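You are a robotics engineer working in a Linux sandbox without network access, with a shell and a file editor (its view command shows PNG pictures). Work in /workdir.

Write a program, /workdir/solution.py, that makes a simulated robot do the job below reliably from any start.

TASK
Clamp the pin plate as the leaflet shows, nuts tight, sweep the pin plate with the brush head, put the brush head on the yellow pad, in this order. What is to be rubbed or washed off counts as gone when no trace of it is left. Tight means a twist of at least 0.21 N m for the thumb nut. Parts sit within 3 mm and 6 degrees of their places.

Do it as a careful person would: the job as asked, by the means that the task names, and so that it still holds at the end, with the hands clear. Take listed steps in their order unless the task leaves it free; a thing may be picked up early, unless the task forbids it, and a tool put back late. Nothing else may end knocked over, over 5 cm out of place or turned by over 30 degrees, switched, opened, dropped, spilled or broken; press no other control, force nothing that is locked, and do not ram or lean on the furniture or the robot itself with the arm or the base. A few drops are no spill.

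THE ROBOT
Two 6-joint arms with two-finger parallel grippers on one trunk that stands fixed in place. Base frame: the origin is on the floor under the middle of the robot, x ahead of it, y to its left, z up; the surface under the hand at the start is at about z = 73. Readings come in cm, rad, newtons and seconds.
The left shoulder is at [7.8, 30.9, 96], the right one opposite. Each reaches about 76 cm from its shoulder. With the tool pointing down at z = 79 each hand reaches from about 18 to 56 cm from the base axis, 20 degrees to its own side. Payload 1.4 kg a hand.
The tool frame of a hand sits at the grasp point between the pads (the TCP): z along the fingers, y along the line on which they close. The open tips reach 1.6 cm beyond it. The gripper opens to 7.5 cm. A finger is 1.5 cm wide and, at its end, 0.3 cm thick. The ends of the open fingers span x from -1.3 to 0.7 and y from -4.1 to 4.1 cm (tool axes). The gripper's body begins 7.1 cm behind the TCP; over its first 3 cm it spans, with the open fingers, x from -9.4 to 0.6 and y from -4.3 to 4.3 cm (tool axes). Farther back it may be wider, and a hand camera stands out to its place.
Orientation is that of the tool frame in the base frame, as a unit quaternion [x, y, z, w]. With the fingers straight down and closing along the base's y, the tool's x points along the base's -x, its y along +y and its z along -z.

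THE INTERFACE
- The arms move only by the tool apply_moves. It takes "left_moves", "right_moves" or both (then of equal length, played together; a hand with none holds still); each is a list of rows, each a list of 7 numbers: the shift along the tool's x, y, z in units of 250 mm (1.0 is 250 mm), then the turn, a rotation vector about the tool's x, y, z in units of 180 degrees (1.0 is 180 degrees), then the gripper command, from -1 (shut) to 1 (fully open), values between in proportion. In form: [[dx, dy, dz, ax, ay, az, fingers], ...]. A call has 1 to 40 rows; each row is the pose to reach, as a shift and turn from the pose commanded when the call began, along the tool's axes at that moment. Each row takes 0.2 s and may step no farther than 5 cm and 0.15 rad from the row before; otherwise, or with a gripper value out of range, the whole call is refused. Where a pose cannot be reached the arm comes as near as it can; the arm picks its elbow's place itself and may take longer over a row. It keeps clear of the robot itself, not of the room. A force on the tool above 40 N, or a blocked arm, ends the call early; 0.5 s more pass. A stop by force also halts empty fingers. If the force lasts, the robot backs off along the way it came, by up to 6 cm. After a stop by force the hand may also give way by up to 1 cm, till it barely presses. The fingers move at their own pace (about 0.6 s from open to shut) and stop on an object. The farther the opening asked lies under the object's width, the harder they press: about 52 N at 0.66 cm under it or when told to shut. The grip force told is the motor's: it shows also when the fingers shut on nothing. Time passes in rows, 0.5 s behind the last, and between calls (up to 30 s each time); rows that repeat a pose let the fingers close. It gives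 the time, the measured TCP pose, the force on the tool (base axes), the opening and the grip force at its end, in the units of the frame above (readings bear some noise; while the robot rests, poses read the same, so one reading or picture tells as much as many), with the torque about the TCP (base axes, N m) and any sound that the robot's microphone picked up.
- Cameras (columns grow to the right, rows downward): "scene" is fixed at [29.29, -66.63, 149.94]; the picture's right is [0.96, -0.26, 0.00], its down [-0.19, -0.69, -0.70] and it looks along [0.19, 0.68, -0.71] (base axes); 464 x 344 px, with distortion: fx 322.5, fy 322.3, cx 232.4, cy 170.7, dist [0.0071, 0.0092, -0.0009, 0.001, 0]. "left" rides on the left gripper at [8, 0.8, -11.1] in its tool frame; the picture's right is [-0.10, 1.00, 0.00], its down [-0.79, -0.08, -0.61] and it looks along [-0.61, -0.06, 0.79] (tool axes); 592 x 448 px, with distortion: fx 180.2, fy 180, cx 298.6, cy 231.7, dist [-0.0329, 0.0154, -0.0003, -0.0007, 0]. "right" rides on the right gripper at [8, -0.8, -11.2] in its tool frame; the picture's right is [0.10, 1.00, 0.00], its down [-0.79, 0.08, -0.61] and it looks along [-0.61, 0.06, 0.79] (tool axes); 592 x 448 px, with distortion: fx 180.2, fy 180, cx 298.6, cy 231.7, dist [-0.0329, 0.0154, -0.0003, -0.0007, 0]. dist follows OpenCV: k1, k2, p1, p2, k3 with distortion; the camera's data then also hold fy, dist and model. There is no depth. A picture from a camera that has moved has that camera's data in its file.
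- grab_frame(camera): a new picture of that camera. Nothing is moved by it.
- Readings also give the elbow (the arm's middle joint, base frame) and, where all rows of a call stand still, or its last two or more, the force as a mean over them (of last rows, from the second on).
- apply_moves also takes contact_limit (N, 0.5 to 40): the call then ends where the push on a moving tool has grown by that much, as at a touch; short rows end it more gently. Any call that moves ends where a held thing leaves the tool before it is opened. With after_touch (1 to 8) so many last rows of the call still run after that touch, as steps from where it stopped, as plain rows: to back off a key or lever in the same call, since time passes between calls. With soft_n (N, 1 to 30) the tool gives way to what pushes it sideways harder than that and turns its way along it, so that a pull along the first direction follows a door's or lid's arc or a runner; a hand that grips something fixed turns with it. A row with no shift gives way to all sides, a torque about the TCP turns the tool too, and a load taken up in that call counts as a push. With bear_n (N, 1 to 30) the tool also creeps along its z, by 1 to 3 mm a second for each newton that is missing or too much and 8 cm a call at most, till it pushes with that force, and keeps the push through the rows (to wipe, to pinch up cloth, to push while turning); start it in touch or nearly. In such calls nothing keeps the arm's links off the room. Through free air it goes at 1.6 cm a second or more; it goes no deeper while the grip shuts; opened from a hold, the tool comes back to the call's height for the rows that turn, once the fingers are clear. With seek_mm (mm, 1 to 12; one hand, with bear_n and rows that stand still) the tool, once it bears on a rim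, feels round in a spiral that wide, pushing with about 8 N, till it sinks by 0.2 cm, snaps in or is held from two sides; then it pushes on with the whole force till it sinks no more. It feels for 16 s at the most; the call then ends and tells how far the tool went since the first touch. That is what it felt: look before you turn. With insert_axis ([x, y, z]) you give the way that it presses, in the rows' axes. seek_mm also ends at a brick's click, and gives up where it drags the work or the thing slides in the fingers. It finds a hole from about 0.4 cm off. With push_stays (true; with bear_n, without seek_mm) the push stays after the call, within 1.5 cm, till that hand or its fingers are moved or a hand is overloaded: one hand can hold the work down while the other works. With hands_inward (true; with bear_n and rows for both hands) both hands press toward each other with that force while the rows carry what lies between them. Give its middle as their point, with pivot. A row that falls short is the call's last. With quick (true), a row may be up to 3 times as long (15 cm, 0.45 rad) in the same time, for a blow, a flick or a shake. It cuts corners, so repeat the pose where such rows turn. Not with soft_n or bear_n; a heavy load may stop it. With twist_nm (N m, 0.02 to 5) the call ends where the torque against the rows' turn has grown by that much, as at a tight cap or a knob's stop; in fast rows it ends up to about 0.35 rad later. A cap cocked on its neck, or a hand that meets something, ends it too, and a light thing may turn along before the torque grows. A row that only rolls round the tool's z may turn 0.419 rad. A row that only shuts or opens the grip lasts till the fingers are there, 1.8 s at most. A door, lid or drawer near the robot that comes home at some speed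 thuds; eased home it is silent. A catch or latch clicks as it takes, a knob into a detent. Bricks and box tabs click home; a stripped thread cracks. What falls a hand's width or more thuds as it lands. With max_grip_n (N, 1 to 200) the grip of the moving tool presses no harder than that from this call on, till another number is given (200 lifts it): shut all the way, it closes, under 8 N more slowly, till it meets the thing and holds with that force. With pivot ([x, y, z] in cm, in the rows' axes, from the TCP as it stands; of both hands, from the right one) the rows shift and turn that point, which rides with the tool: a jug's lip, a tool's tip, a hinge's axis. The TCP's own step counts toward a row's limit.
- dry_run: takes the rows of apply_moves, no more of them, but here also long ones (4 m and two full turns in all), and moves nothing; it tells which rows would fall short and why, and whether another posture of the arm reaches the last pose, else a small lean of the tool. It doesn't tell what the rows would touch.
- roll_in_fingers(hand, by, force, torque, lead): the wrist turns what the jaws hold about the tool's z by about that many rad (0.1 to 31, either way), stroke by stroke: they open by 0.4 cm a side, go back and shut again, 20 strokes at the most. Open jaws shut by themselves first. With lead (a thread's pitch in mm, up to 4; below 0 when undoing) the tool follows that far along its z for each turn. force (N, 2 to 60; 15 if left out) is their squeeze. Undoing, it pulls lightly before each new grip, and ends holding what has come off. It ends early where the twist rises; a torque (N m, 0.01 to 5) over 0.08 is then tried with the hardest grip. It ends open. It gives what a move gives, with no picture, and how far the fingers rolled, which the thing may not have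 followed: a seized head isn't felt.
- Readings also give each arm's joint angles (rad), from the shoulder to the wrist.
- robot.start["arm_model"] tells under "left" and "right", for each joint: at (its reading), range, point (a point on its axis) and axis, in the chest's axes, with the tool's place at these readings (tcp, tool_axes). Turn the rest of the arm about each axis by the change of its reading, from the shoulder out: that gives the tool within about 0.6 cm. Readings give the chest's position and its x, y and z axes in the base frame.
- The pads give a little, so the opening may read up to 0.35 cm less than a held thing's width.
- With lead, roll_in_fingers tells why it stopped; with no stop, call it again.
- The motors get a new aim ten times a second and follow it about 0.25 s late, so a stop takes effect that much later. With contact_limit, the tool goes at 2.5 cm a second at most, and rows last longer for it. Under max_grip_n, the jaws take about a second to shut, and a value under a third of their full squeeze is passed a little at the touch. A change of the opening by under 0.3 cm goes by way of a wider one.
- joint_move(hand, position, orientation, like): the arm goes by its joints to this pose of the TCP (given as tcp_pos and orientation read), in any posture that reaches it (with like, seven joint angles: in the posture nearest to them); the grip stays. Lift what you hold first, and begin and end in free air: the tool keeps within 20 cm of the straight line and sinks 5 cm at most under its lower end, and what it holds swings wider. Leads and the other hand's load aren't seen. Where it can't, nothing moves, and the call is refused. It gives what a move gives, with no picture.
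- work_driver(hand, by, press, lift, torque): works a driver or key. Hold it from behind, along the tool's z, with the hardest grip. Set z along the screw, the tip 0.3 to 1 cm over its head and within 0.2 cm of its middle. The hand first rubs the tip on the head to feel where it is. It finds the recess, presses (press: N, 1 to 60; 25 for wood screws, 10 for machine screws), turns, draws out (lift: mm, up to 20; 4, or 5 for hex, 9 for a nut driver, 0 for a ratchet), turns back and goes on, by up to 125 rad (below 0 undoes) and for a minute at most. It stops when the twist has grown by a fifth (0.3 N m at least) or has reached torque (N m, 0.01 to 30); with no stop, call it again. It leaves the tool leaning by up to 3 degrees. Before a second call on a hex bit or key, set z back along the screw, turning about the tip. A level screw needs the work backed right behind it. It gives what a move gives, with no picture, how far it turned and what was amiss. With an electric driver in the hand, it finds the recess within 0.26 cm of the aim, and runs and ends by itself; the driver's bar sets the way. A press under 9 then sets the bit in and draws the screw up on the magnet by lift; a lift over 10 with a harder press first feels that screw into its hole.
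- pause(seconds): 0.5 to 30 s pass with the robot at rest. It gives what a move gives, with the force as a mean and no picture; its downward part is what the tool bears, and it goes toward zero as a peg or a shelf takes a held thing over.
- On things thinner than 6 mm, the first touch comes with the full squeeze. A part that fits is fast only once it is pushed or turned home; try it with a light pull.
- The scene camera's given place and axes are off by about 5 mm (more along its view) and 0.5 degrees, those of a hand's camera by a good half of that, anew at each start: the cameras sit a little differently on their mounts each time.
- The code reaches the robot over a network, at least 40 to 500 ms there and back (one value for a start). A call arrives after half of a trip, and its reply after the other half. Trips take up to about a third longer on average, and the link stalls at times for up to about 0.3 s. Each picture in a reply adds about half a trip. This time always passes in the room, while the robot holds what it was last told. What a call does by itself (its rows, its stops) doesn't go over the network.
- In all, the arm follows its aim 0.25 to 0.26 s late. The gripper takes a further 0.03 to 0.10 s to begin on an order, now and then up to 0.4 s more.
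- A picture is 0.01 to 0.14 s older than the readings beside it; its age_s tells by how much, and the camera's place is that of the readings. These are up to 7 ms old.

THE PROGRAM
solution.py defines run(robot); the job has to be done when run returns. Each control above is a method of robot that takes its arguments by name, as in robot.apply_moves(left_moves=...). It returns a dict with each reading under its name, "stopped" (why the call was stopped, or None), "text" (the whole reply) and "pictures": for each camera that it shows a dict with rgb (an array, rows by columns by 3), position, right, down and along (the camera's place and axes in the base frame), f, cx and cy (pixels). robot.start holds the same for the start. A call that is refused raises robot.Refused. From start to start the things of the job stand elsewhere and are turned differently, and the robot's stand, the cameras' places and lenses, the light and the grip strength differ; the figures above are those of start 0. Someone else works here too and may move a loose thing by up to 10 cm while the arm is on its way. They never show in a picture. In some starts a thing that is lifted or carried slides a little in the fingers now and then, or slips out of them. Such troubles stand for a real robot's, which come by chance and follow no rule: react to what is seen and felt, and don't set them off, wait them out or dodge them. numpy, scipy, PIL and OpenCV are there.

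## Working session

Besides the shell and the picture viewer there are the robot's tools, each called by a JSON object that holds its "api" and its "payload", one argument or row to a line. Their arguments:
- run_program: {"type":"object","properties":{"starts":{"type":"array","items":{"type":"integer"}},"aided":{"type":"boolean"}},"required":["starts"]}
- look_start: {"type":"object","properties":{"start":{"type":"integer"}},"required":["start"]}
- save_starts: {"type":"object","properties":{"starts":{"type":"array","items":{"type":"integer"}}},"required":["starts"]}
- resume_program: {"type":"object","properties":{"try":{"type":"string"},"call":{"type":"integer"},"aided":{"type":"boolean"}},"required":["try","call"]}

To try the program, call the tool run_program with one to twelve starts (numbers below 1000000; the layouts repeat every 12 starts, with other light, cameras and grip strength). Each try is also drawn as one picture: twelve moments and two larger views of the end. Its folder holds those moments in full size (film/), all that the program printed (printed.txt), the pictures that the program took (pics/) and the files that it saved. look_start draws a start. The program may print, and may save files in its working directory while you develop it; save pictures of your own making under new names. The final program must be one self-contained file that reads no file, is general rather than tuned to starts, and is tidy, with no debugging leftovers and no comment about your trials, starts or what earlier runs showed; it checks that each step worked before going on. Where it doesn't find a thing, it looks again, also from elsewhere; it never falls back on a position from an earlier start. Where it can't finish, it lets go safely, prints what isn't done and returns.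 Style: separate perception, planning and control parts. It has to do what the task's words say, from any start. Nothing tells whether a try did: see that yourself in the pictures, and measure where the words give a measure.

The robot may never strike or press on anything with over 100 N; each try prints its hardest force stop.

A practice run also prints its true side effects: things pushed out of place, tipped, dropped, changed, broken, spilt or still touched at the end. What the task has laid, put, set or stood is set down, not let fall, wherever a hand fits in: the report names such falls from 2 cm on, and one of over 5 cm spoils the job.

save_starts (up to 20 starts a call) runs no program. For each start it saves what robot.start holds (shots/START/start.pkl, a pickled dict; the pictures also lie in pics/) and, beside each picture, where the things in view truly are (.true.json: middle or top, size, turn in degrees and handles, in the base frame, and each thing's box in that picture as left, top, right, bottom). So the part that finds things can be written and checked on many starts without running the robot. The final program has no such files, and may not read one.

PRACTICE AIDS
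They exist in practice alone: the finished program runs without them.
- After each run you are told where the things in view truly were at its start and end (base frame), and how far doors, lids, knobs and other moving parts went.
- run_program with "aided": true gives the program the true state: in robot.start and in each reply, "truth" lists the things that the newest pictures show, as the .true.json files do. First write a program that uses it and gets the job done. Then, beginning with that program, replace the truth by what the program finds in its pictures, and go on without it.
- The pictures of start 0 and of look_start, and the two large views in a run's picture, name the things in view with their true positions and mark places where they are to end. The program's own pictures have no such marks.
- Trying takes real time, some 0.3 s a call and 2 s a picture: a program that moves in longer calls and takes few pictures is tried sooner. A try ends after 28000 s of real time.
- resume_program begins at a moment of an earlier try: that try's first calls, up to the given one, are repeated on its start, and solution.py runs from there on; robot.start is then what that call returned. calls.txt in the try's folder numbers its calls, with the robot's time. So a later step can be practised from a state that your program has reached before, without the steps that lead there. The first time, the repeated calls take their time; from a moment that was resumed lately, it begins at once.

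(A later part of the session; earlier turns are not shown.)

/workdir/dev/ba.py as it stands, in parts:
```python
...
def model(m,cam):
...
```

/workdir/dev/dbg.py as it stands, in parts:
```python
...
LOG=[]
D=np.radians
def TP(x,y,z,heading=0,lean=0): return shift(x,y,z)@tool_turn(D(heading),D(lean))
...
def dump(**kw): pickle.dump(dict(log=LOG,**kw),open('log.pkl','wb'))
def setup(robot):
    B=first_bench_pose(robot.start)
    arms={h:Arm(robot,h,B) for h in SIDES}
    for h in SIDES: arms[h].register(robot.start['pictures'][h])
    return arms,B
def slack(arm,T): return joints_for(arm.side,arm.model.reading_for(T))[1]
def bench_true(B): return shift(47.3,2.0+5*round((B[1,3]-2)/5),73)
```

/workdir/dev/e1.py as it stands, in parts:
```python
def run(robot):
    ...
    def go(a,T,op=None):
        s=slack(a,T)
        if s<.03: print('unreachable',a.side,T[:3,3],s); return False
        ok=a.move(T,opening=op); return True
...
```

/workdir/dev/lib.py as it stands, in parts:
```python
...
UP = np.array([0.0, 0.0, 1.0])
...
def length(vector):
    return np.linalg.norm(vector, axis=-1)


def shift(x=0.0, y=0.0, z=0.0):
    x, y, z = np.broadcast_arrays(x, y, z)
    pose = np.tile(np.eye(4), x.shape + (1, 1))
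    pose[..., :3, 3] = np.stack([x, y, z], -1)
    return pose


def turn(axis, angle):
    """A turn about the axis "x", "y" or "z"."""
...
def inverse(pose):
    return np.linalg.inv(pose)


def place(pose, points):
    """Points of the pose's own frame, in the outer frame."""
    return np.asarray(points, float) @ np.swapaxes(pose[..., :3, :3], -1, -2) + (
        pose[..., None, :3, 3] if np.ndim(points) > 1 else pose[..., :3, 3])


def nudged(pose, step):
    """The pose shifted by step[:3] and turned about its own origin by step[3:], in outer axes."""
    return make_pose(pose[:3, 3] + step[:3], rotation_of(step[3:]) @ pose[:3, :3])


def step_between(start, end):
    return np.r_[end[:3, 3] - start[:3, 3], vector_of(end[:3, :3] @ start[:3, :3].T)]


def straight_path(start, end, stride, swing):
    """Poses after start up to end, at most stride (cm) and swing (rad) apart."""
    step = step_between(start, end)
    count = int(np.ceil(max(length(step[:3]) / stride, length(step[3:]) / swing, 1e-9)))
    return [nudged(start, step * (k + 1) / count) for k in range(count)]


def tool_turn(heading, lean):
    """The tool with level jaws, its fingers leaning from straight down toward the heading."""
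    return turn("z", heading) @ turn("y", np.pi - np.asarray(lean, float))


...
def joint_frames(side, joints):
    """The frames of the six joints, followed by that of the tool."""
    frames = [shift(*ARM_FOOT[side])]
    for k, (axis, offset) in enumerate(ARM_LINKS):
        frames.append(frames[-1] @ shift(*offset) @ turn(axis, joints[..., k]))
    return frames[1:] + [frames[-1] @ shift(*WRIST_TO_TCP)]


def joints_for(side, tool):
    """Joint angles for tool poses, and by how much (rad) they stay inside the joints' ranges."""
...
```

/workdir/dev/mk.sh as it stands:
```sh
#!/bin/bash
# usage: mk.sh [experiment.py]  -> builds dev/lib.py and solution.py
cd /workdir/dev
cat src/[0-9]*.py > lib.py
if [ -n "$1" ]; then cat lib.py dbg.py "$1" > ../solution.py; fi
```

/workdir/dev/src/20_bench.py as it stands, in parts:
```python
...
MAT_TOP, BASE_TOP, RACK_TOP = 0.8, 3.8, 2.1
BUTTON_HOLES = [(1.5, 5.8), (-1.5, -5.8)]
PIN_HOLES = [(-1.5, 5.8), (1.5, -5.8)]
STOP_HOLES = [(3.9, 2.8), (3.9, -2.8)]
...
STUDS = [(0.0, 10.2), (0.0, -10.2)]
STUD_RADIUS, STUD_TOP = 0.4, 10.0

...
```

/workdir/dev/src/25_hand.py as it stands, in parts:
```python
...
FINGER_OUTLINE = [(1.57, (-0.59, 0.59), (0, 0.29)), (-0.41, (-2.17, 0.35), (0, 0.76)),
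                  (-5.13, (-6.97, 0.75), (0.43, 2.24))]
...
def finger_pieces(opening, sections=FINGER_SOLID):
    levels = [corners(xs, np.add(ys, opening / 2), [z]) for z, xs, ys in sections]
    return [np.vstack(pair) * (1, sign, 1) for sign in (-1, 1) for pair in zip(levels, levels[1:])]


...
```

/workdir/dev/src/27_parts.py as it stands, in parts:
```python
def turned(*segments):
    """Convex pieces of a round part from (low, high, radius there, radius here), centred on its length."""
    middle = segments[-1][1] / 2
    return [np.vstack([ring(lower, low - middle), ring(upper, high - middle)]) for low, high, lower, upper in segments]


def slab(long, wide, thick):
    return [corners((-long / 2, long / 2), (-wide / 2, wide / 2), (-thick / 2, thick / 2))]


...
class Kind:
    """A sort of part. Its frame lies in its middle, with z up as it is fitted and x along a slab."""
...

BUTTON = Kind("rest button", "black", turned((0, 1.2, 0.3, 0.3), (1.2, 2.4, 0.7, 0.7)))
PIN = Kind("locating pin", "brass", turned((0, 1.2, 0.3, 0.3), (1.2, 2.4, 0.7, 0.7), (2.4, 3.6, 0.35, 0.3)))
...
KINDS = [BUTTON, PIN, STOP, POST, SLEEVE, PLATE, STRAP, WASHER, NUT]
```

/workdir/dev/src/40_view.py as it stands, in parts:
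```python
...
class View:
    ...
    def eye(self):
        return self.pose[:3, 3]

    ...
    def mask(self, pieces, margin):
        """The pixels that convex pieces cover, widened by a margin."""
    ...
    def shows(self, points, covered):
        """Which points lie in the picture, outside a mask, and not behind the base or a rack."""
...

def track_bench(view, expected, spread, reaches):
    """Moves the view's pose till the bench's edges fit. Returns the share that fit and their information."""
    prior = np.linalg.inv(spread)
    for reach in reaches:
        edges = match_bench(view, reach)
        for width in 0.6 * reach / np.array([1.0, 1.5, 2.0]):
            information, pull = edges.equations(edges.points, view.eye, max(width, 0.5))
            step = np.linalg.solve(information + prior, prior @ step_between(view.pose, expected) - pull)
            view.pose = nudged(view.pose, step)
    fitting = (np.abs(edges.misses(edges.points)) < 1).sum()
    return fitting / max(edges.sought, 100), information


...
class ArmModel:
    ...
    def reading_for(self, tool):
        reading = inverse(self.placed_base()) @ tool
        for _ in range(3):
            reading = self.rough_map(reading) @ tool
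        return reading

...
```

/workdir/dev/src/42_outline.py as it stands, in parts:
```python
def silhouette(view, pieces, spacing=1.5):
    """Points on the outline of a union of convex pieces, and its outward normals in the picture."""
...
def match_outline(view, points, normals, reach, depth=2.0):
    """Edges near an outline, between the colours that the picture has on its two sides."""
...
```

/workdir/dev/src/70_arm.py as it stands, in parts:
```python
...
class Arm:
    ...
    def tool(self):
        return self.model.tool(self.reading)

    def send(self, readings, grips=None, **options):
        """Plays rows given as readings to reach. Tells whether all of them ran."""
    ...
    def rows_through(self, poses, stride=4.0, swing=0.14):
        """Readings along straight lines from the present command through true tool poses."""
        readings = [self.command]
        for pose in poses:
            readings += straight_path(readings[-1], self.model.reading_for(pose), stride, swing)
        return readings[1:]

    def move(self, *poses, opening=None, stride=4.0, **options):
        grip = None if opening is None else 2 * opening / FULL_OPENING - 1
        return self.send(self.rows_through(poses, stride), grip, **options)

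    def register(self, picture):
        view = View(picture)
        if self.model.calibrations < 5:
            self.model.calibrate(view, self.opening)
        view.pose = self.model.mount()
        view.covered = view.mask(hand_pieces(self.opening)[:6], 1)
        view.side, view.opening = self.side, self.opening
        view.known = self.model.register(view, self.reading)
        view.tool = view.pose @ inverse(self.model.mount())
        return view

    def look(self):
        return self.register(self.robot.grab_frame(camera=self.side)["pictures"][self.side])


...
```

View /workdir/pics/a.png

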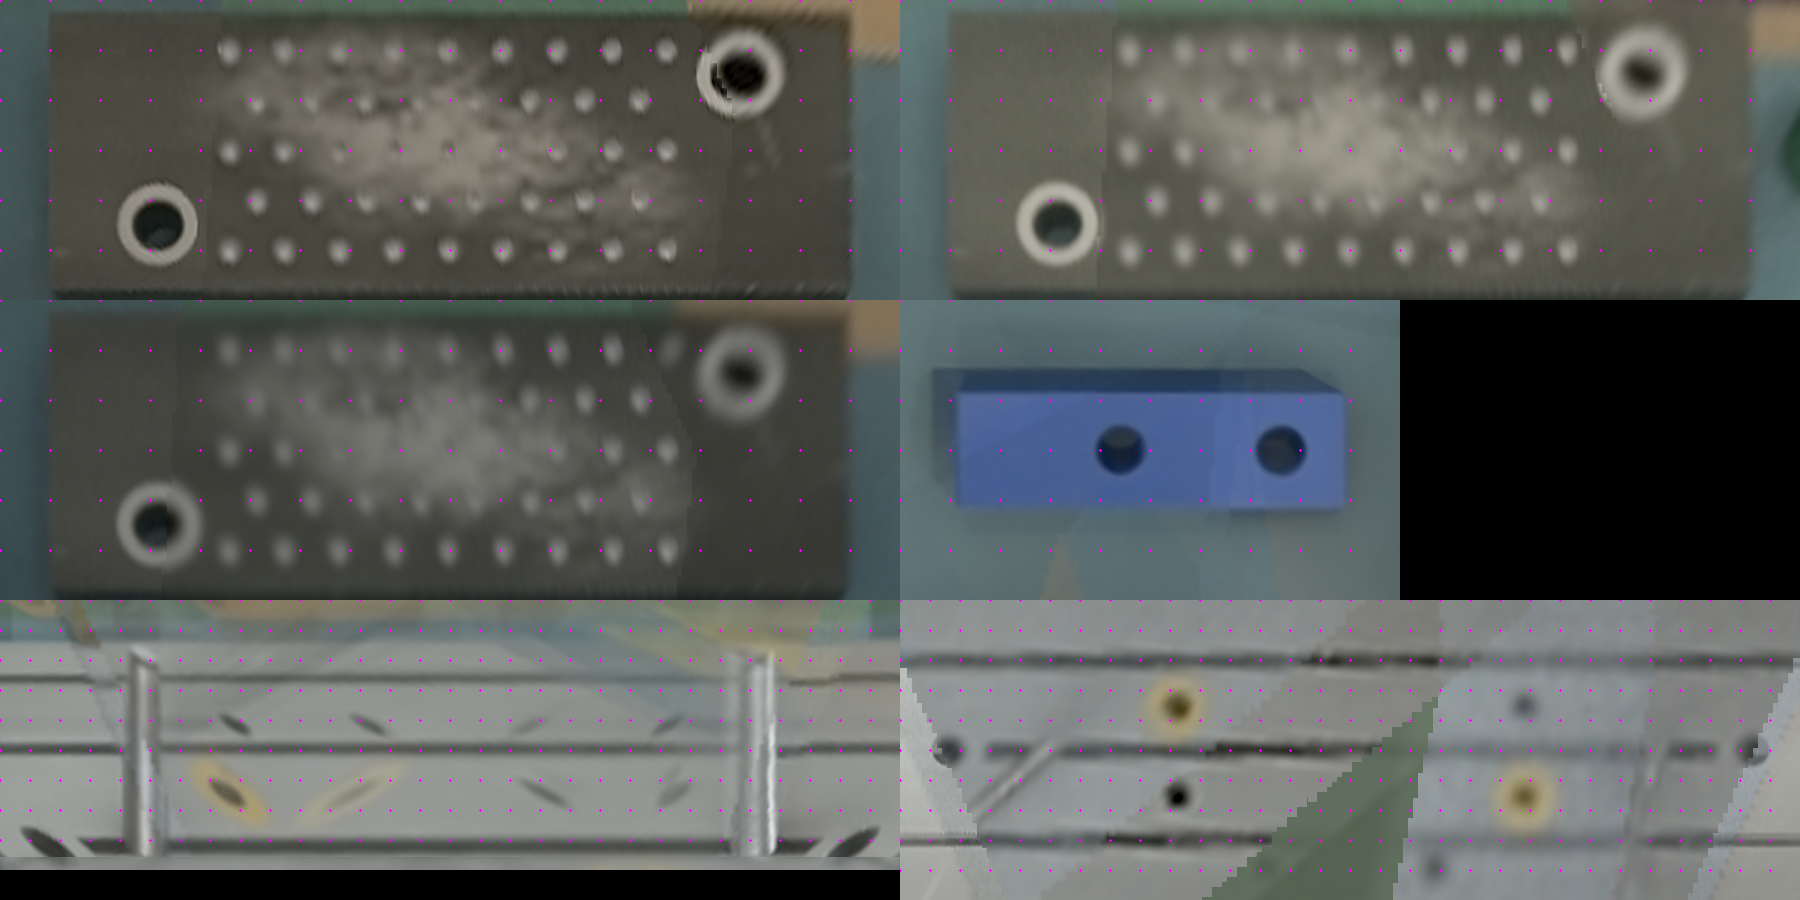

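View /workdir/pics/b.png

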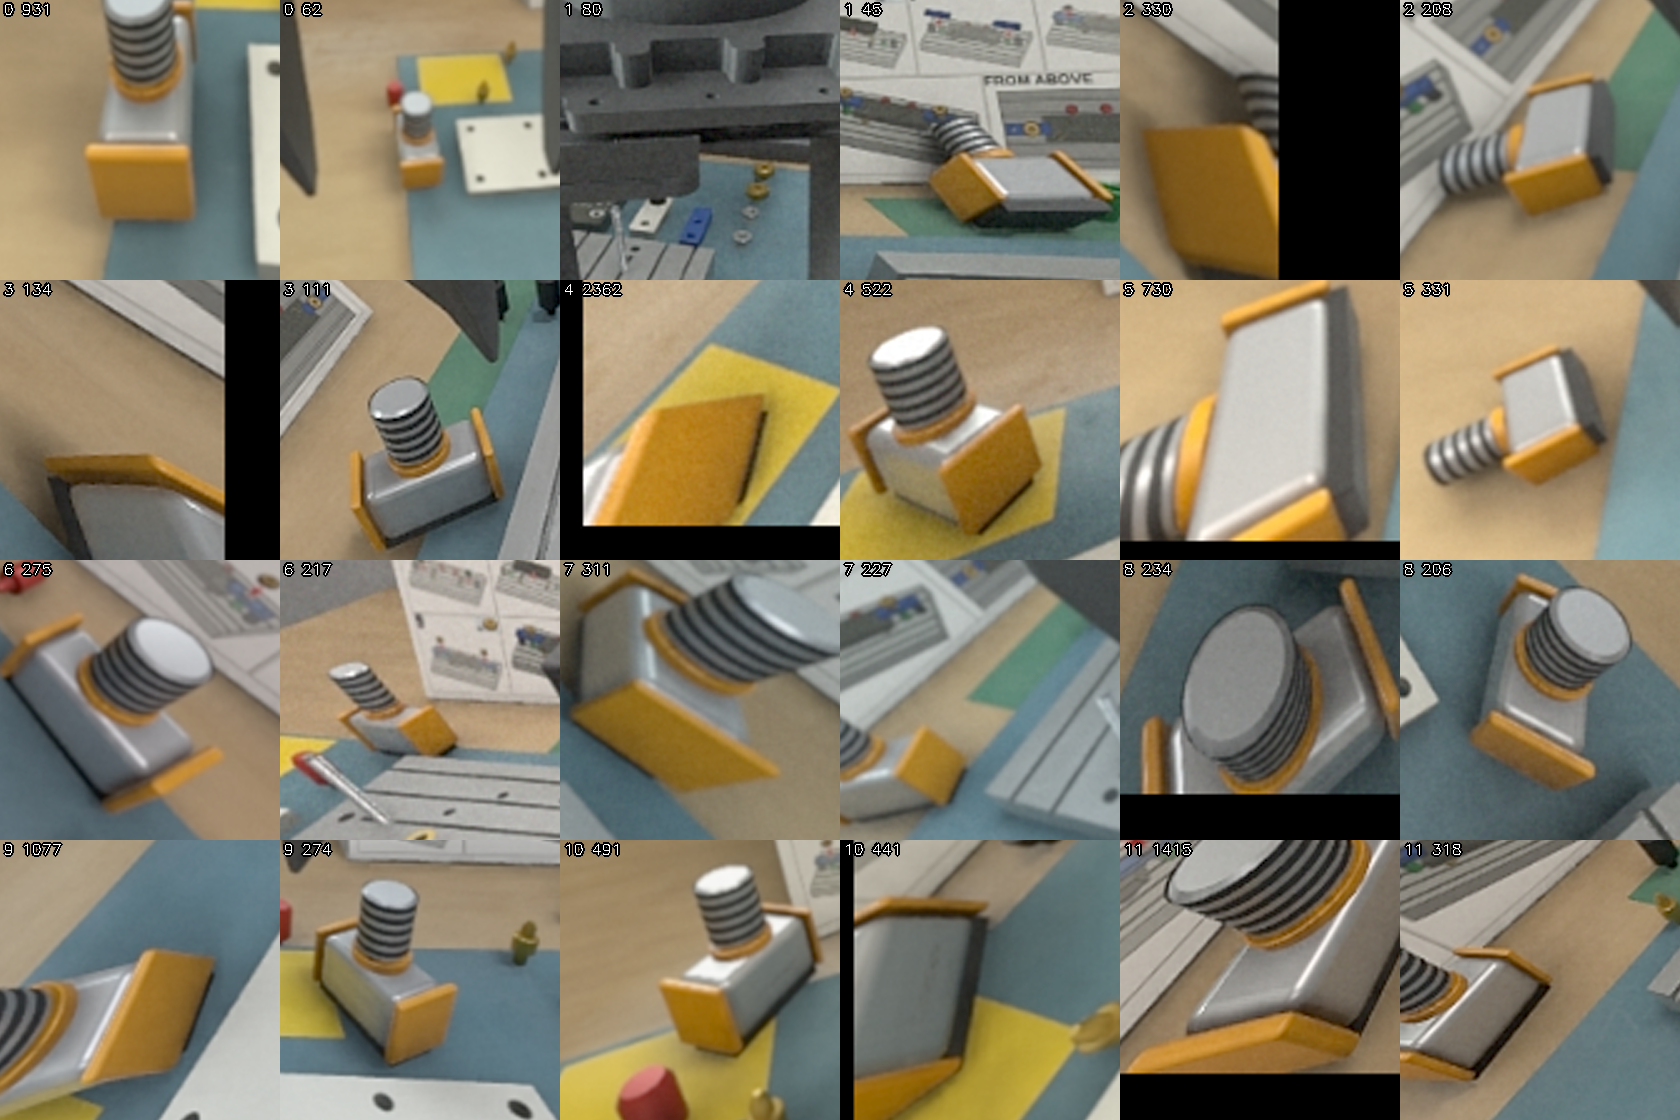

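```bash
cd /workdir/dev; python - <<'EOF'
s=open('src/27_parts.py').read()
a=s.index('BUTTON = ');b=s.index('KINDS = ')
s=s[:a]+'''STEM = 1.25
PEG = ((0, 0.25, 0.2, 0.37), (0.25, STEM, 0.37, 0.37))
BUTTON = Kind("rest button", "black", turned(*PEG, (STEM, 2.4, 0.68, 0.68)))
PIN = Kind("locating pin", "brass", turned(*PEG, (STEM, 2.4, 0.68, 0.68), (2.4, 3.07, 0.38, 0.38), (3.07, 3.6, 0.38, 0.15)))
STOP = Kind("stop pin", "red", turned(*PEG, (STEM, 3.52, 0.92, 0.92), (3.52, 3.9, 0.92, 0.73)))
POST = Kind("heel post", "black", turned((0, 0.27, 0.31, 0.48), (0.27, STEM, 0.48, 0.48), (STEM, 4.2, 1.07, 1.07),
                                         (4.2, 4.7, 0.39, 0.39), (4.7, 5.0, 0.39, 0.21)))
SLEEVE = Kind("buffer sleeve", "green", turned((0, 2.6, 0.88, 0.88)))
PLATE = Kind("pin plate", "slate", slab(16.0, 5.6, 1.8), False)
STRAP = Kind("strap clamp", "blue", slab(7.8, 2.3, 1.2), False)
WASHER = Kind("thick washer", "steel", turned((0, 0.5, 1.12, 1.12)))
NUT = Kind("thumb nut", "brass", turned((0, 0.9, 0.92, 0.92), (0.9, 1.6, 1.43, 1.43)))
'''+s[b:]
open('src/27_parts.py','w').write(s)
s=open('src/20_bench.py').read().replace("0.4, 10.0","0.4, 10.2");open('src/20_bench.py','w').write(s)
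s=open('src/42_outline.py').read()
s+='''def fit_outline(kind, expected, spread, sights, reaches=(2, 1.5, 1)):
    """The pose at which a part's outline fits views, each given with the mask of what hides the part."""
    pose, prior = expected, np.linalg.inv(spread)
    for reach in reaches:
        matches = []
        for view, covered in sights:
            points, normals = silhouette(view, [place(pose, piece) for piece in kind.pieces])
            seen = view.shows(points, covered)
            matches.append(match_outline(view, points[seen], normals[seen], reach, 1.5))
        matched_at = inverse(pose)
        for _ in range(2):
            information, pull = prior, prior @ step_between(pose, expected)
            for edges in matches:
                equations = edges.equations(place(pose @ matched_at, edges.points), pose[:3, 3], 0.5 * reach)
                information, pull = information + equations[0], pull + equations[1]
            pose = nudged(pose, np.linalg.solve(information, pull))
    return pose, np.linalg.inv(information)


'''
open('src/42_outline.py','w').write(s)
s=open('src/70_arm.py').read()
s=s.replace('''    def register(self, picture):''','''    def shaken(self, reading):
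        """Rows that rock the joints ever less about a reading, so that their friction lets go."""
        joints = joints_for(self.side, reading)[0]
        return list(joint_frames(self.side, joints + self.SHAKE)[6]) + [reading]

    def trust_reading(self, share=1.0):
        """Takes the hand's lag behind its command into the next moves."""
        self.command = nudged(self.command, share * step_between(self.command, self.reading))

    def register(self, picture):''')
open('src/70_arm.py','w').write(s)
EOF
cat > phys.py <<'EOF'
KN={k.name:k for k in KINDS}
def T_(a,name,near):
    best=None
    for t in a.reply.get('truth') or []:
        if t['name']==name:
            c=place(inverse(BT),t['centre'])
            if best is None or length(c-near)<length(best[0]-near): best=(c,t['tilt'],t['yaw'])
    return best
def sight(v): return (v,v.mask([place(v.tool,p) for p in finger_pieces(v.opening,FINGER_OUTLINE)],1))
def grasp_pose(T,hd,lean,tips):
    R=tool_turn(D(hd),D(lean));G=R@shift(0.05,0,-.95)
    low=place(G,finger_pieces(0)[0])[:,2].min()
    return shift(T[0,3],T[1,3],T[2,3]+tips-low)@G
def rep(a,txt,target=None):
    r=a.reply;s=a.side
    print(f"{txt:14s} t={r['time']:.1f}",'' if target is None else f'err mm {step_between(target,a.tool)[:3]*10}','F',a.force,'M',r[s+'_moment'],'op',a.opening,'gf',r[s+'_finger_force'],r['stopped'] or '',[l for l in r['text'].split('\n') if not any(l.startswith(k) for k in('time','left_','right_','chest'))])
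def cruise(a,T,op=None,h=13):
    up=lambda P:shift(z=max(0,h-P[2,3]))@P
    A,Bq=up(a.tool),up(T)
    rows=a.rows_through([A]) if slack(a,A)>0 else []
    q0=joints_for(a.side,rows[-1] if rows else a.command)[0];q1=joints_for(a.side,a.model.reading_for(Bq))[0]
    for P in joint_frames(a.side,np.linspace(q0,q1,int(np.abs(q1-q0).max()/.06)+2))[6][1:]: rows+=straight_path(rows[-1] if rows else a.command,P,4,.14)
    rows+=straight_path(rows[-1],a.model.reading_for(T),3,.14)
    assert slack(a,T)>0,('unreachable',slack(a,T))
    a.send(rows+a.shaken(rows[-1]),None if op is None else 2*op/7.5-1);a.trust_reading()
def pick(a,kind,c,hd,lean,tips,force=20,yaw=0,along=0):
    a.tag='pick '+kind.name
    T=shift(*c)@turn('z',D(yaw));W=2*kind.half[1];sp=np.diag(np.array([.2,.2,.03,.01,.01,.05])**2)
    gp=lambda T:grasp_pose(T@shift(along,0,0),hd,lean,tips)
    cruise(a,shift(z=4)@gp(T),min(7.5,W+2));v1=a.look()
    T,_=fit_outline(kind,T,sp,[sight(v1)]);G=gp(T)
    a.move(G,G,stride=1);rep(a,'at grasp',G);v2=a.look()
    T,_=fit_outline(kind,T,sp,[sight(v1),sight(v2)]);print('  part',T[:3,3],'in tool',(inverse(v2.tool)@T)[:3,3])
    a.send([a.command],-1,max_grip_n=force);rep(a,'closed',G)
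    held=inverse(a.tool)@T;held[1,3]=0
    a.move(shift(z=3)@G,stride=1);rep(a,'lifted');print('  truth in tool',place(inverse(a.tool),T_(a,kind.name,c)[0]),'expected',held[:3,3])
    return held
def carry(a,kind,held,goal,hd,lean,hover):
    a.tag='carry '+kind.name
    P=goal
    if kind.round: 
        R=tool_turn(D(hd),D(lean))@held;P=goal@turn('z',np.arctan2(R[1,0],R[0,0]))
    G=P@inverse(held);cruise(a,shift(z=hover+1.5)@G,h=16);v=a.look()
    Rt=np.kron(np.eye(2),v.tool[:3,:3]);sp=Rt@np.diag(np.array([.1,.03,.1,.02,.03,.02])**2)@Rt.T
    T,S=fit_outline(kind,v.tool@held,sp,[sight(v)]);h2=inverse(v.tool)@T;d=step_between(held,h2)
    LOG[-1]['pieces']=[place(T,p) for p in kind.pieces]
    print('  in hand change',d[:3]*10,np.degrees(d[3:]),'truth',T_(a,kind.name,T[:3,3]),'fit',T[:3,3])
    return P@inverse(h2),h2
def release(a,kind,goal):
    W=2*kind.half[1];a.send([a.command]*3,2*min(7.5,W+1)/7.5-1);rep(a,'opened');a.move(shift(z=5)@a.tool,stride=1.5);a.look();print('  RESULT',T_(a,kind.name,goal[:3,3]),'goal',goal[:3,3])
def begin(robot):
    global BT
    arms,B=setup(robot);BT=bench_true(B)
    for h,s in(('right',-1),('left',1)):
        a=arms[h];a.move(TP(-4,s*26,18,-s*30,25));a.look();a.move(TP(-14,s*32,20,0,0));a.look()
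    return arms
EOF
cat > e3.py <<'EOF'
def run(robot):
    arms=begin(robot);L,R=arms['left'],arms['right']
    try:
        for kind,c,hd,lean,tips,xy,err,mode in[(STOP,(-2.9,41.3,2.75),0,15,.1,STOP_HOLES[0],0,'touch'),(BUTTON,(7,38,2),0,20,.3,BUTTON_HOLES[0],.15,'touch'),(PIN,(3.3,36.7,2.6),0,15,-.3,PIN_HOLES[0],.33,'seek')]:
            a=L;held=pick(a,kind,c,hd,lean,tips);goal=shift(*xy,BASE_TOP-STEM+kind.half[2])
            G,held=carry(a,kind,held,goal,-25,lean,STEM+.3);G=shift(x=err)@G
            H=shift(z=STEM+.3)@G;a.move(H,H,stride=.5);rep(a,'above',H)
            if mode=='touch':
                a.move(shift(z=-.3)@G,stride=.3,contact_limit=5);rep(a,'down',G)
                a.send([a.command]*2);rep(a,'still',G);print('  truth',T_(a,kind.name,goal[:3,3]))
                ax=(a.command[:3,:3].T@-UP).tolist()
                try: a.send([a.command]*5,bear_n=8,insert_axis=ax);rep(a,'bear',G)
                except robot.Refused as e: print('refused',e)
            else:
                ax=(a.command[:3,:3].T@-UP).tolist()
                a.send([a.command]*3,bear_n=10,seek_mm=4,insert_axis=ax);rep(a,'seek',G)
            print('  truth',T_(a,kind.name,goal[:3,3]));a.look()
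            a.send([a.command]*2);rep(a,'still',G);a.trust_reading()
            release(a,kind,goal)
    finally: dump()
EOF
cat phys.py e3.py > x.py; ./mk.sh x.py
```

```text
(no output)
```

{"api": "run_program", "payload": {
  "starts": [9],
  "aided": true
}}

```text
start 9: the program ran to its end; ended at 121 s after 57 calls; force stops 0; side effects: none; picture: runs/012_start9/film.png
truly, at the start (base frame, cm): locating pin middle [50.6, 38.7, 75.6], turned 128.0 degrees; locating pin middle [59.1, 18.3, 75.6], turned -39.0 degrees; rest button middle [64.9, 10.7, 74.2], turned -11.0 degrees; rest button middle [54.3, 40.0, 75.0], turned 86.0 degrees; stop pin middle [44.4, 43.3, 75.7], turned 134.0 degrees; stop pin middle [61.6, 34.2, 74.9], turned -2.0 degrees; pin plate middle [56.5, -24.8, 74.7], turned -90.0 degrees; heel post middle [66.7, 7.1, 75.5], turned -89.0 degrees; buffer sleeve middle [58.0, -9.7, 75.1], turned -164.0 degrees; strap clamp middle [43.1, -20.4, 74.4], turned 90.0 degrees; thick washer middle [37.4, -19.0, 74.8], turned -90.0 degrees; heel post middle [60.4, -4.9, 76.3], turned -48.0 degrees; buffer sleeve middle [65.0, -19.2, 74.3], turned 178.0 degrees; strap clamp middle [43.1, -33.1, 74.4], turned -90.0 degrees; thick washer middle [37.4, -24.5, 74.8], turned -90.0 degrees; thumb nut middle [37.4, -30.0, 74.6], turned -90.0 degrees
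truly, at the end (base frame, cm): locating pin middle [43.7, 8.7, 77.5], turned 67.0 degrees; locating pin middle [59.1, 18.3, 75.6], turned -39.0 degrees; rest button middle [64.9, 10.7, 74.2], turned -11.0 degrees; rest button middle [47.7, 9.6, 77.5], turned -101.0 degrees; stop pin middle [51.2, 4.8, 77.5], turned 109.0 degrees; stop pin middle [61.6, 34.2, 74.9], turned -2.0 degrees; pin plate middle [56.5, -24.8, 74.7], turned -90.0 degrees; heel post middle [66.7, 7.1, 75.5], turned -89.0 degrees; buffer sleeve middle [58.0, -9.7, 75.1], turned -164.0 degrees; strap clamp middle [43.1, -20.4, 74.4], turned 90.0 degrees; thick washer middle [37.4, -19.0, 74.8], turned -90.0 degrees; heel post middle [60.4, -4.9, 76.3], turned -48.0 degrees; buffer sleeve middle [65.0, -19.2, 74.3], turned 178.0 degrees; strap clamp middle [43.1, -33.1, 74.4], turned -90.0 degrees; thick washer middle [37.4, -24.5, 74.8], turned -90.0 degrees; thumb nut middle [37.4, -30.0, 74.6], turned -90.0 degrees
s was asked; the commanded pose now lies on the row's line, as far along as the tool got"]
still          t=67.6 err mm [ 0.16 -0.29 12.08] F [-0.5  0.3  2.2] M [0.02, -0.02, -0.02] op 1.29 gf 17.7  ["left joints allow a turn about the tool's z of: [2.094, -2.094]"]
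  truth (array([1.7, 5.8, 5. ]), 0, 60.0)
bear           t=69.4 err mm [ 0.27 -0.47 10.91] F [-1.2  0.   7.7] M [0.08, 0.05, 0.02] op 1.29 gf 17.7  ["left joints allow a turn about the tool's z of: [2.094, -2.094]"]
  truth (array([1.7, 5.8, 5. ]), 0, 60.0)
still          t=71.0 err mm [ 0.75 -0.56 11.9 ] F [-1.8  1.   7.7] M [0.01, 0.07, -0.04] op 1.29 gf 17.9  ["left joints allow a turn about the tool's z of: [2.094, -2.094]"]
opened         t=72.6  F [-0.1  0.6  0.4] M [0.0, 0.01, 0.0] op 2.38 gf 0.1  ["left joints allow a turn about the tool's z of: [2.094, -2.094]"]
  RESULT (array([0.1, 5.9, 4.5]), 90, 79.0) goal [1.5  5.8  3.75]
at grasp       t=83.2 err mm [ 0.8  -0.08  3.15] F [-0.6  0.5  1. ] M [0.0, 0.02, 0.01] op 3.39 gf 0.1  ["left joints allow a turn about the tool's z of: [1.745, -2.269]"]
  part [ 3.28 36.7   2.61] in tool [ 0.27 -0.03  1.76]
closed         t=86.1 err mm [0.95 0.21 2.87] F [-1.5  0.7  0.6] M [0.01, 0.01, 0.0] op 1.29 gf 17.5  ["left joints allow a turn about the tool's z of: [1.745, -2.269]"]
lifted         t=87.7  F [ 0.8  0.  -0.6] M [0.0, 0.0, -0.01] op 1.29 gf 17.9  ["left joints allow a turn about the tool's z of: [1.745, -2.269]"]
  truth in tool [ 0.31 -0.03  1.8 ] expected [0.25 0.   1.7 ]
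  in hand change [ 0.16 -0.11 -0.36] [-0.16  0.96  0.07] truth (array([-1.4,  5.8,  7.5]), 1, 102.0) fit [-1.44  5.78  7.44]
above          t=97.2 err mm [-0.51  0.56  0.22] F [ 0.4 -1.1  0.1] M [0.04, -0.01, 0.05] op 1.29 gf 17.9  ["left joints allow a turn about the tool's z of: [2.094, -2.094]"]
seek           t=114.8 err mm [-1.4  -0.59 10.8 ] F [-1.2 -0.1  5.7] M [-0.05, -0.01, -0.01] op 1.29 gf 17.6  ["left joints allow a turn about the tool's z of: [2.094, -1.92]", 'the left tool went since the first touch: [0.03, -0.01, -0.05]']
  truth (array([-1.2,  5.7,  5.6]), 1, 101.0)
still          t=116.5 err mm [-0.44 -1.04 11.37] F [-0.9  0.9  6.4] M [0.02, -0.01, 0.05] op 1.29 gf 18.1  ["left joints allow a turn about the tool's z of: [2.094, -1.92]"]
opened         t=118.7  F [0.2 0.  0.2] M [-0.02, -0.02, -0.02] op 2.38 gf 0.1  ["left joints allow a turn about the tool's z of: [2.094, -1.92]"]
  RESULT (array([-3.6,  6.7,  4.5]), 90, 67.0) goal [-1.5   5.8   4.35]
```

```bash
cd /workdir; ls; ls dev dev/src runs; cat runs/012_start9/printed.txt | cut -c1-260 | head -150
```

```text
dev
pics
runs
shots
solution.py
start0
dev:
ba.py
ba2.py
base0.py
db.pkl
dbg.py
e1.py
e2.py
e3.py
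fithand.py
fitparts.py
fitshape.py
fr.py
fr2.py
kerr.py
kerr2.py
kin0.py
leaf.py
lib.py
mk.sh
phys.py
po.pkl
poses.pkl
src
t.py
truthdb.py
util.py
vis.py
x.py

dev/src:
00_head.py
10_geometry.py
20_bench.py
25_hand.py
27_parts.py
30_kinematics.py
40_view.py
42_outline.py
70_arm.py

runs:
002_start1
003_start0
004_start9
006_start10
007_start10
007_start4
008_start4
008_start5
009_start4
010_start17
010_start22
010_start4
011_start24
011_start25
011_start26
011_start27
011_start28
011_start29
011_start30
011_start31
011_start32
011_start33
011_start34
011_start35
012_start9
at grasp       t=17.5 err mm [-1.23  0.08  2.23] F [0.4 0.1 0.8] M [0.02, -0.02, -0.02] op 3.81 gf 0.0  ["left joints allow a turn about the tool's z of: [1.745, -2.443]"]
  part [-2.99 41.33  2.76] in tool [0.15 0.06 2.08]
closed         t=20.4 err mm [-0.49 -0.26  1.36] F [ 1.2  0.1 -0.5] M [0.0, 0.03, 0.01] op 1.78 gf 17.4  ["left joints allow a turn about the tool's z of: [1.745, -2.443]"]
lifted         t=22.0  F [-0.6 -0.1 -0.4] M [0.01, -0.05, -0.02] op 1.78 gf 17.6  ["left joints allow a turn about the tool's z of: [1.745, -2.443]"]
  truth in tool [ 0.14 -0.06  2.02] expected [0.17 0.   1.97]
  in hand change [-0.15 -0.02 -0.25] [-0.34 -0.08  0.12] truth (array([3.8, 2.7, 7.6]), 0, 109.0) fit [3.8  2.72 7.58]
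above          t=31.8 err mm [-0.71  0.68  1.17] F [-0.7  0.4  0.4] M [-0.03, 0.04, 0.02] op 1.78 gf 16.6  ["left joints allow a turn about the tool's z of: [2.094, -1.92]"]
down           t=34.2 err mm [-0.45  0.76  0.25] F [-1.4  0.3  1.1] M [0.0, 0.0, 0.03] op 1.78 gf 17.3 stopped in row 7 (left hand): the force on the tool changed by as much as was asked; the commanded pose now lies on the row's line, as far along as the tool 
still          t=35.4 err mm [-0.45  0.76  0.25] F [-0.6 -0.1  0.7] M [0.03, 0.04, 0.0] op 1.78 gf 17.4  ["left joints allow a turn about the tool's z of: [2.094, -1.92]"]
  truth (array([3.9, 2.8, 4.6]), 0, 109.0)
bear           t=37.2 err mm [-0.56  0.88 -0.74] F [ 2.3 -2.   8.7] M [-0.02, 0.04, -0.02] op 1.78 gf 16.7  ["left joints allow a turn about the tool's z of: [2.094, -1.92]"]
  truth (array([3.9, 2.8, 4.5]), 0, 109.0)
still          t=38.8 err mm [-0.56 -0.2   0.29] F [ 0.9 -0.8  6.8] M [-0.02, 0.05, -0.03] op 1.78 gf 17.4  ["left joints allow a turn about the tool's z of: [2.094, -1.92]"]
opened         t=40.2  F [-1.3  0.7  0.1] M [0.01, 0.06, 0.02] op 2.9 gf 0.0  ["left joints allow a turn about the tool's z of: [2.094, -1.92]"]
  RESULT (array([3.9, 2.8, 4.5]), 0, 109.0) goal [3.9 2.8 4.5]
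at grasp       t=51.1 err mm [0.75 0.4  1.1 ] F [-0.7  0.3  0.1] M [-0.03, -0.04, 0.0] op 3.39 gf 0.1  ["left joints allow a turn about the tool's z of: [1.745, -2.269]"]
  part [ 7.02 38.03  1.99] in tool [0.5  0.01 2.15]
closed         t=54.2 err mm [ 1.15 -0.02  0.16] F [-0.7  0.7  0.9] M [0.01, -0.01, -0.01] op 1.29 gf 17.6  ["left joints allow a turn about the tool's z of: [1.745, -2.269]"]
lifted         t=55.8  F [ 0.5 -0.4 -0.6] M [0.0, -0.03, 0.01] op 1.29 gf 17.7  ["left joints allow a turn about the tool's z of: [1.745, -2.269]"]
  truth in tool [ 0.59 -0.13  2.12] expected [0.47 0.   2.03]
  in hand change [-0.19 -0.07  0.45] [ 0.08 -0.49 -0.06] truth (array([1.7, 5.8, 6.8]), 0, 61.0) fit [1.74 5.82 6.75]
above          t=64.8 err mm [-0.53 -0.18  0.21] F [-0.3 -0.2  0.6] M [0.02, -0.01, 0.02] op 1.29 gf 17.4  ["left joints allow a turn about the tool's z of: [2.094, -2.094]"]
down           t=66.4 err mm [ 0.16 -0.29 12.08] F [-1.   0.7  1.2] M [-0.03, 0.02, 0.02] op 1.29 gf 17.7 stopped in row 4 (left hand): the force on the tool changed by as much as was asked; the commanded pose now lies on the row's line, as far along as the to
still          t=67.6 err mm [ 0.16 -0.29 12.08] F [-0.5  0.3  2.2] M [0.02, -0.02, -0.02] op 1.29 gf 17.7  ["left joints allow a turn about the tool's z of: [2.094, -2.094]"]
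  truth (array([1.7, 5.8, 5. ]), 0, 60.0)
bear           t=69.4 err mm [ 0.27 -0.47 10.91] F [-1.2  0.   7.7] M [0.08, 0.05, 0.02] op 1.29 gf 17.7  ["left joints allow a turn about the tool's z of: [2.094, -2.094]"]
  truth (array([1.7, 5.8, 5. ]), 0, 60.0)
still          t=71.0 err mm [ 0.75 -0.56 11.9 ] F [-1.8  1.   7.7] M [0.01, 0.07, -0.04] op 1.29 gf 17.9  ["left joints allow a turn about the tool's z of: [2.094, -2.094]"]
opened         t=72.6  F [-0.1  0.6  0.4] M [0.0, 0.01, 0.0] op 2.38 gf 0.1  ["left joints allow a turn about the tool's z of: [2.094, -2.094]"]
  RESULT (array([0.1, 5.9, 4.5]), 90, 79.0) goal [1.5  5.8  3.75]
at grasp       t=83.2 err mm [ 0.8  -0.08  3.15] F [-0.6  0.5  1. ] M [0.0, 0.02, 0.01] op 3.39 gf 0.1  ["left joints allow a turn about the tool's z of: [1.745, -2.269]"]
  part [ 3.28 36.7   2.61] in tool [ 0.27 -0.03  1.76]
closed         t=86.1 err mm [0.95 0.21 2.87] F [-1.5  0.7  0.6] M [0.01, 0.01, 0.0] op 1.29 gf 17.5  ["left joints allow a turn about the tool's z of: [1.745, -2.269]"]
lifted         t=87.7  F [ 0.8  0.  -0.6] M [0.0, 0.0, -0.01] op 1.29 gf 17.9  ["left joints allow a turn about the tool's z of: [1.745, -2.269]"]
  truth in tool [ 0.31 -0.03  1.8 ] expected [0.25 0.   1.7 ]
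  in hand change [ 0.16 -0.11 -0.36] [-0.16  0.96  0.07] truth (array([-1.4,  5.8,  7.5]), 1, 102.0) fit [-1.44  5.78  7.44]
above          t=97.2 err mm [-0.51  0.56  0.22] F [ 0.4 -1.1  0.1] M [0.04, -0.01, 0.05] op 1.29 gf 17.9  ["left joints allow a turn about the tool's z of: [2.094, -2.094]"]
seek           t=114.8 err mm [-1.4  -0.59 10.8 ] F [-1.2 -0.1  5.7] M [-0.05, -0.01, -0.01] op 1.29 gf 17.6  ["left joints allow a turn about the tool's z of: [2.094, -1.92]", 'the left tool went since the first touch: [0.03, -0.01, -0.05]']
  truth (array([-1.2,  5.7,  5.6]), 1, 101.0)
still          t=116.5 err mm [-0.44 -1.04 11.37] F [-0.9  0.9  6.4] M [0.02, -0.01, 0.05] op 1.29 gf 18.1  ["left joints allow a turn about the tool's z of: [2.094, -1.92]"]
opened         t=118.7  F [0.2 0.  0.2] M [-0.02, -0.02, -0.02] op 2.38 gf 0.1  ["left joints allow a turn about the tool's z of: [2.094, -1.92]"]
  RESULT (array([-3.6,  6.7,  4.5]), 90, 67.0) goal [-1.5   5.8   4.35]
```

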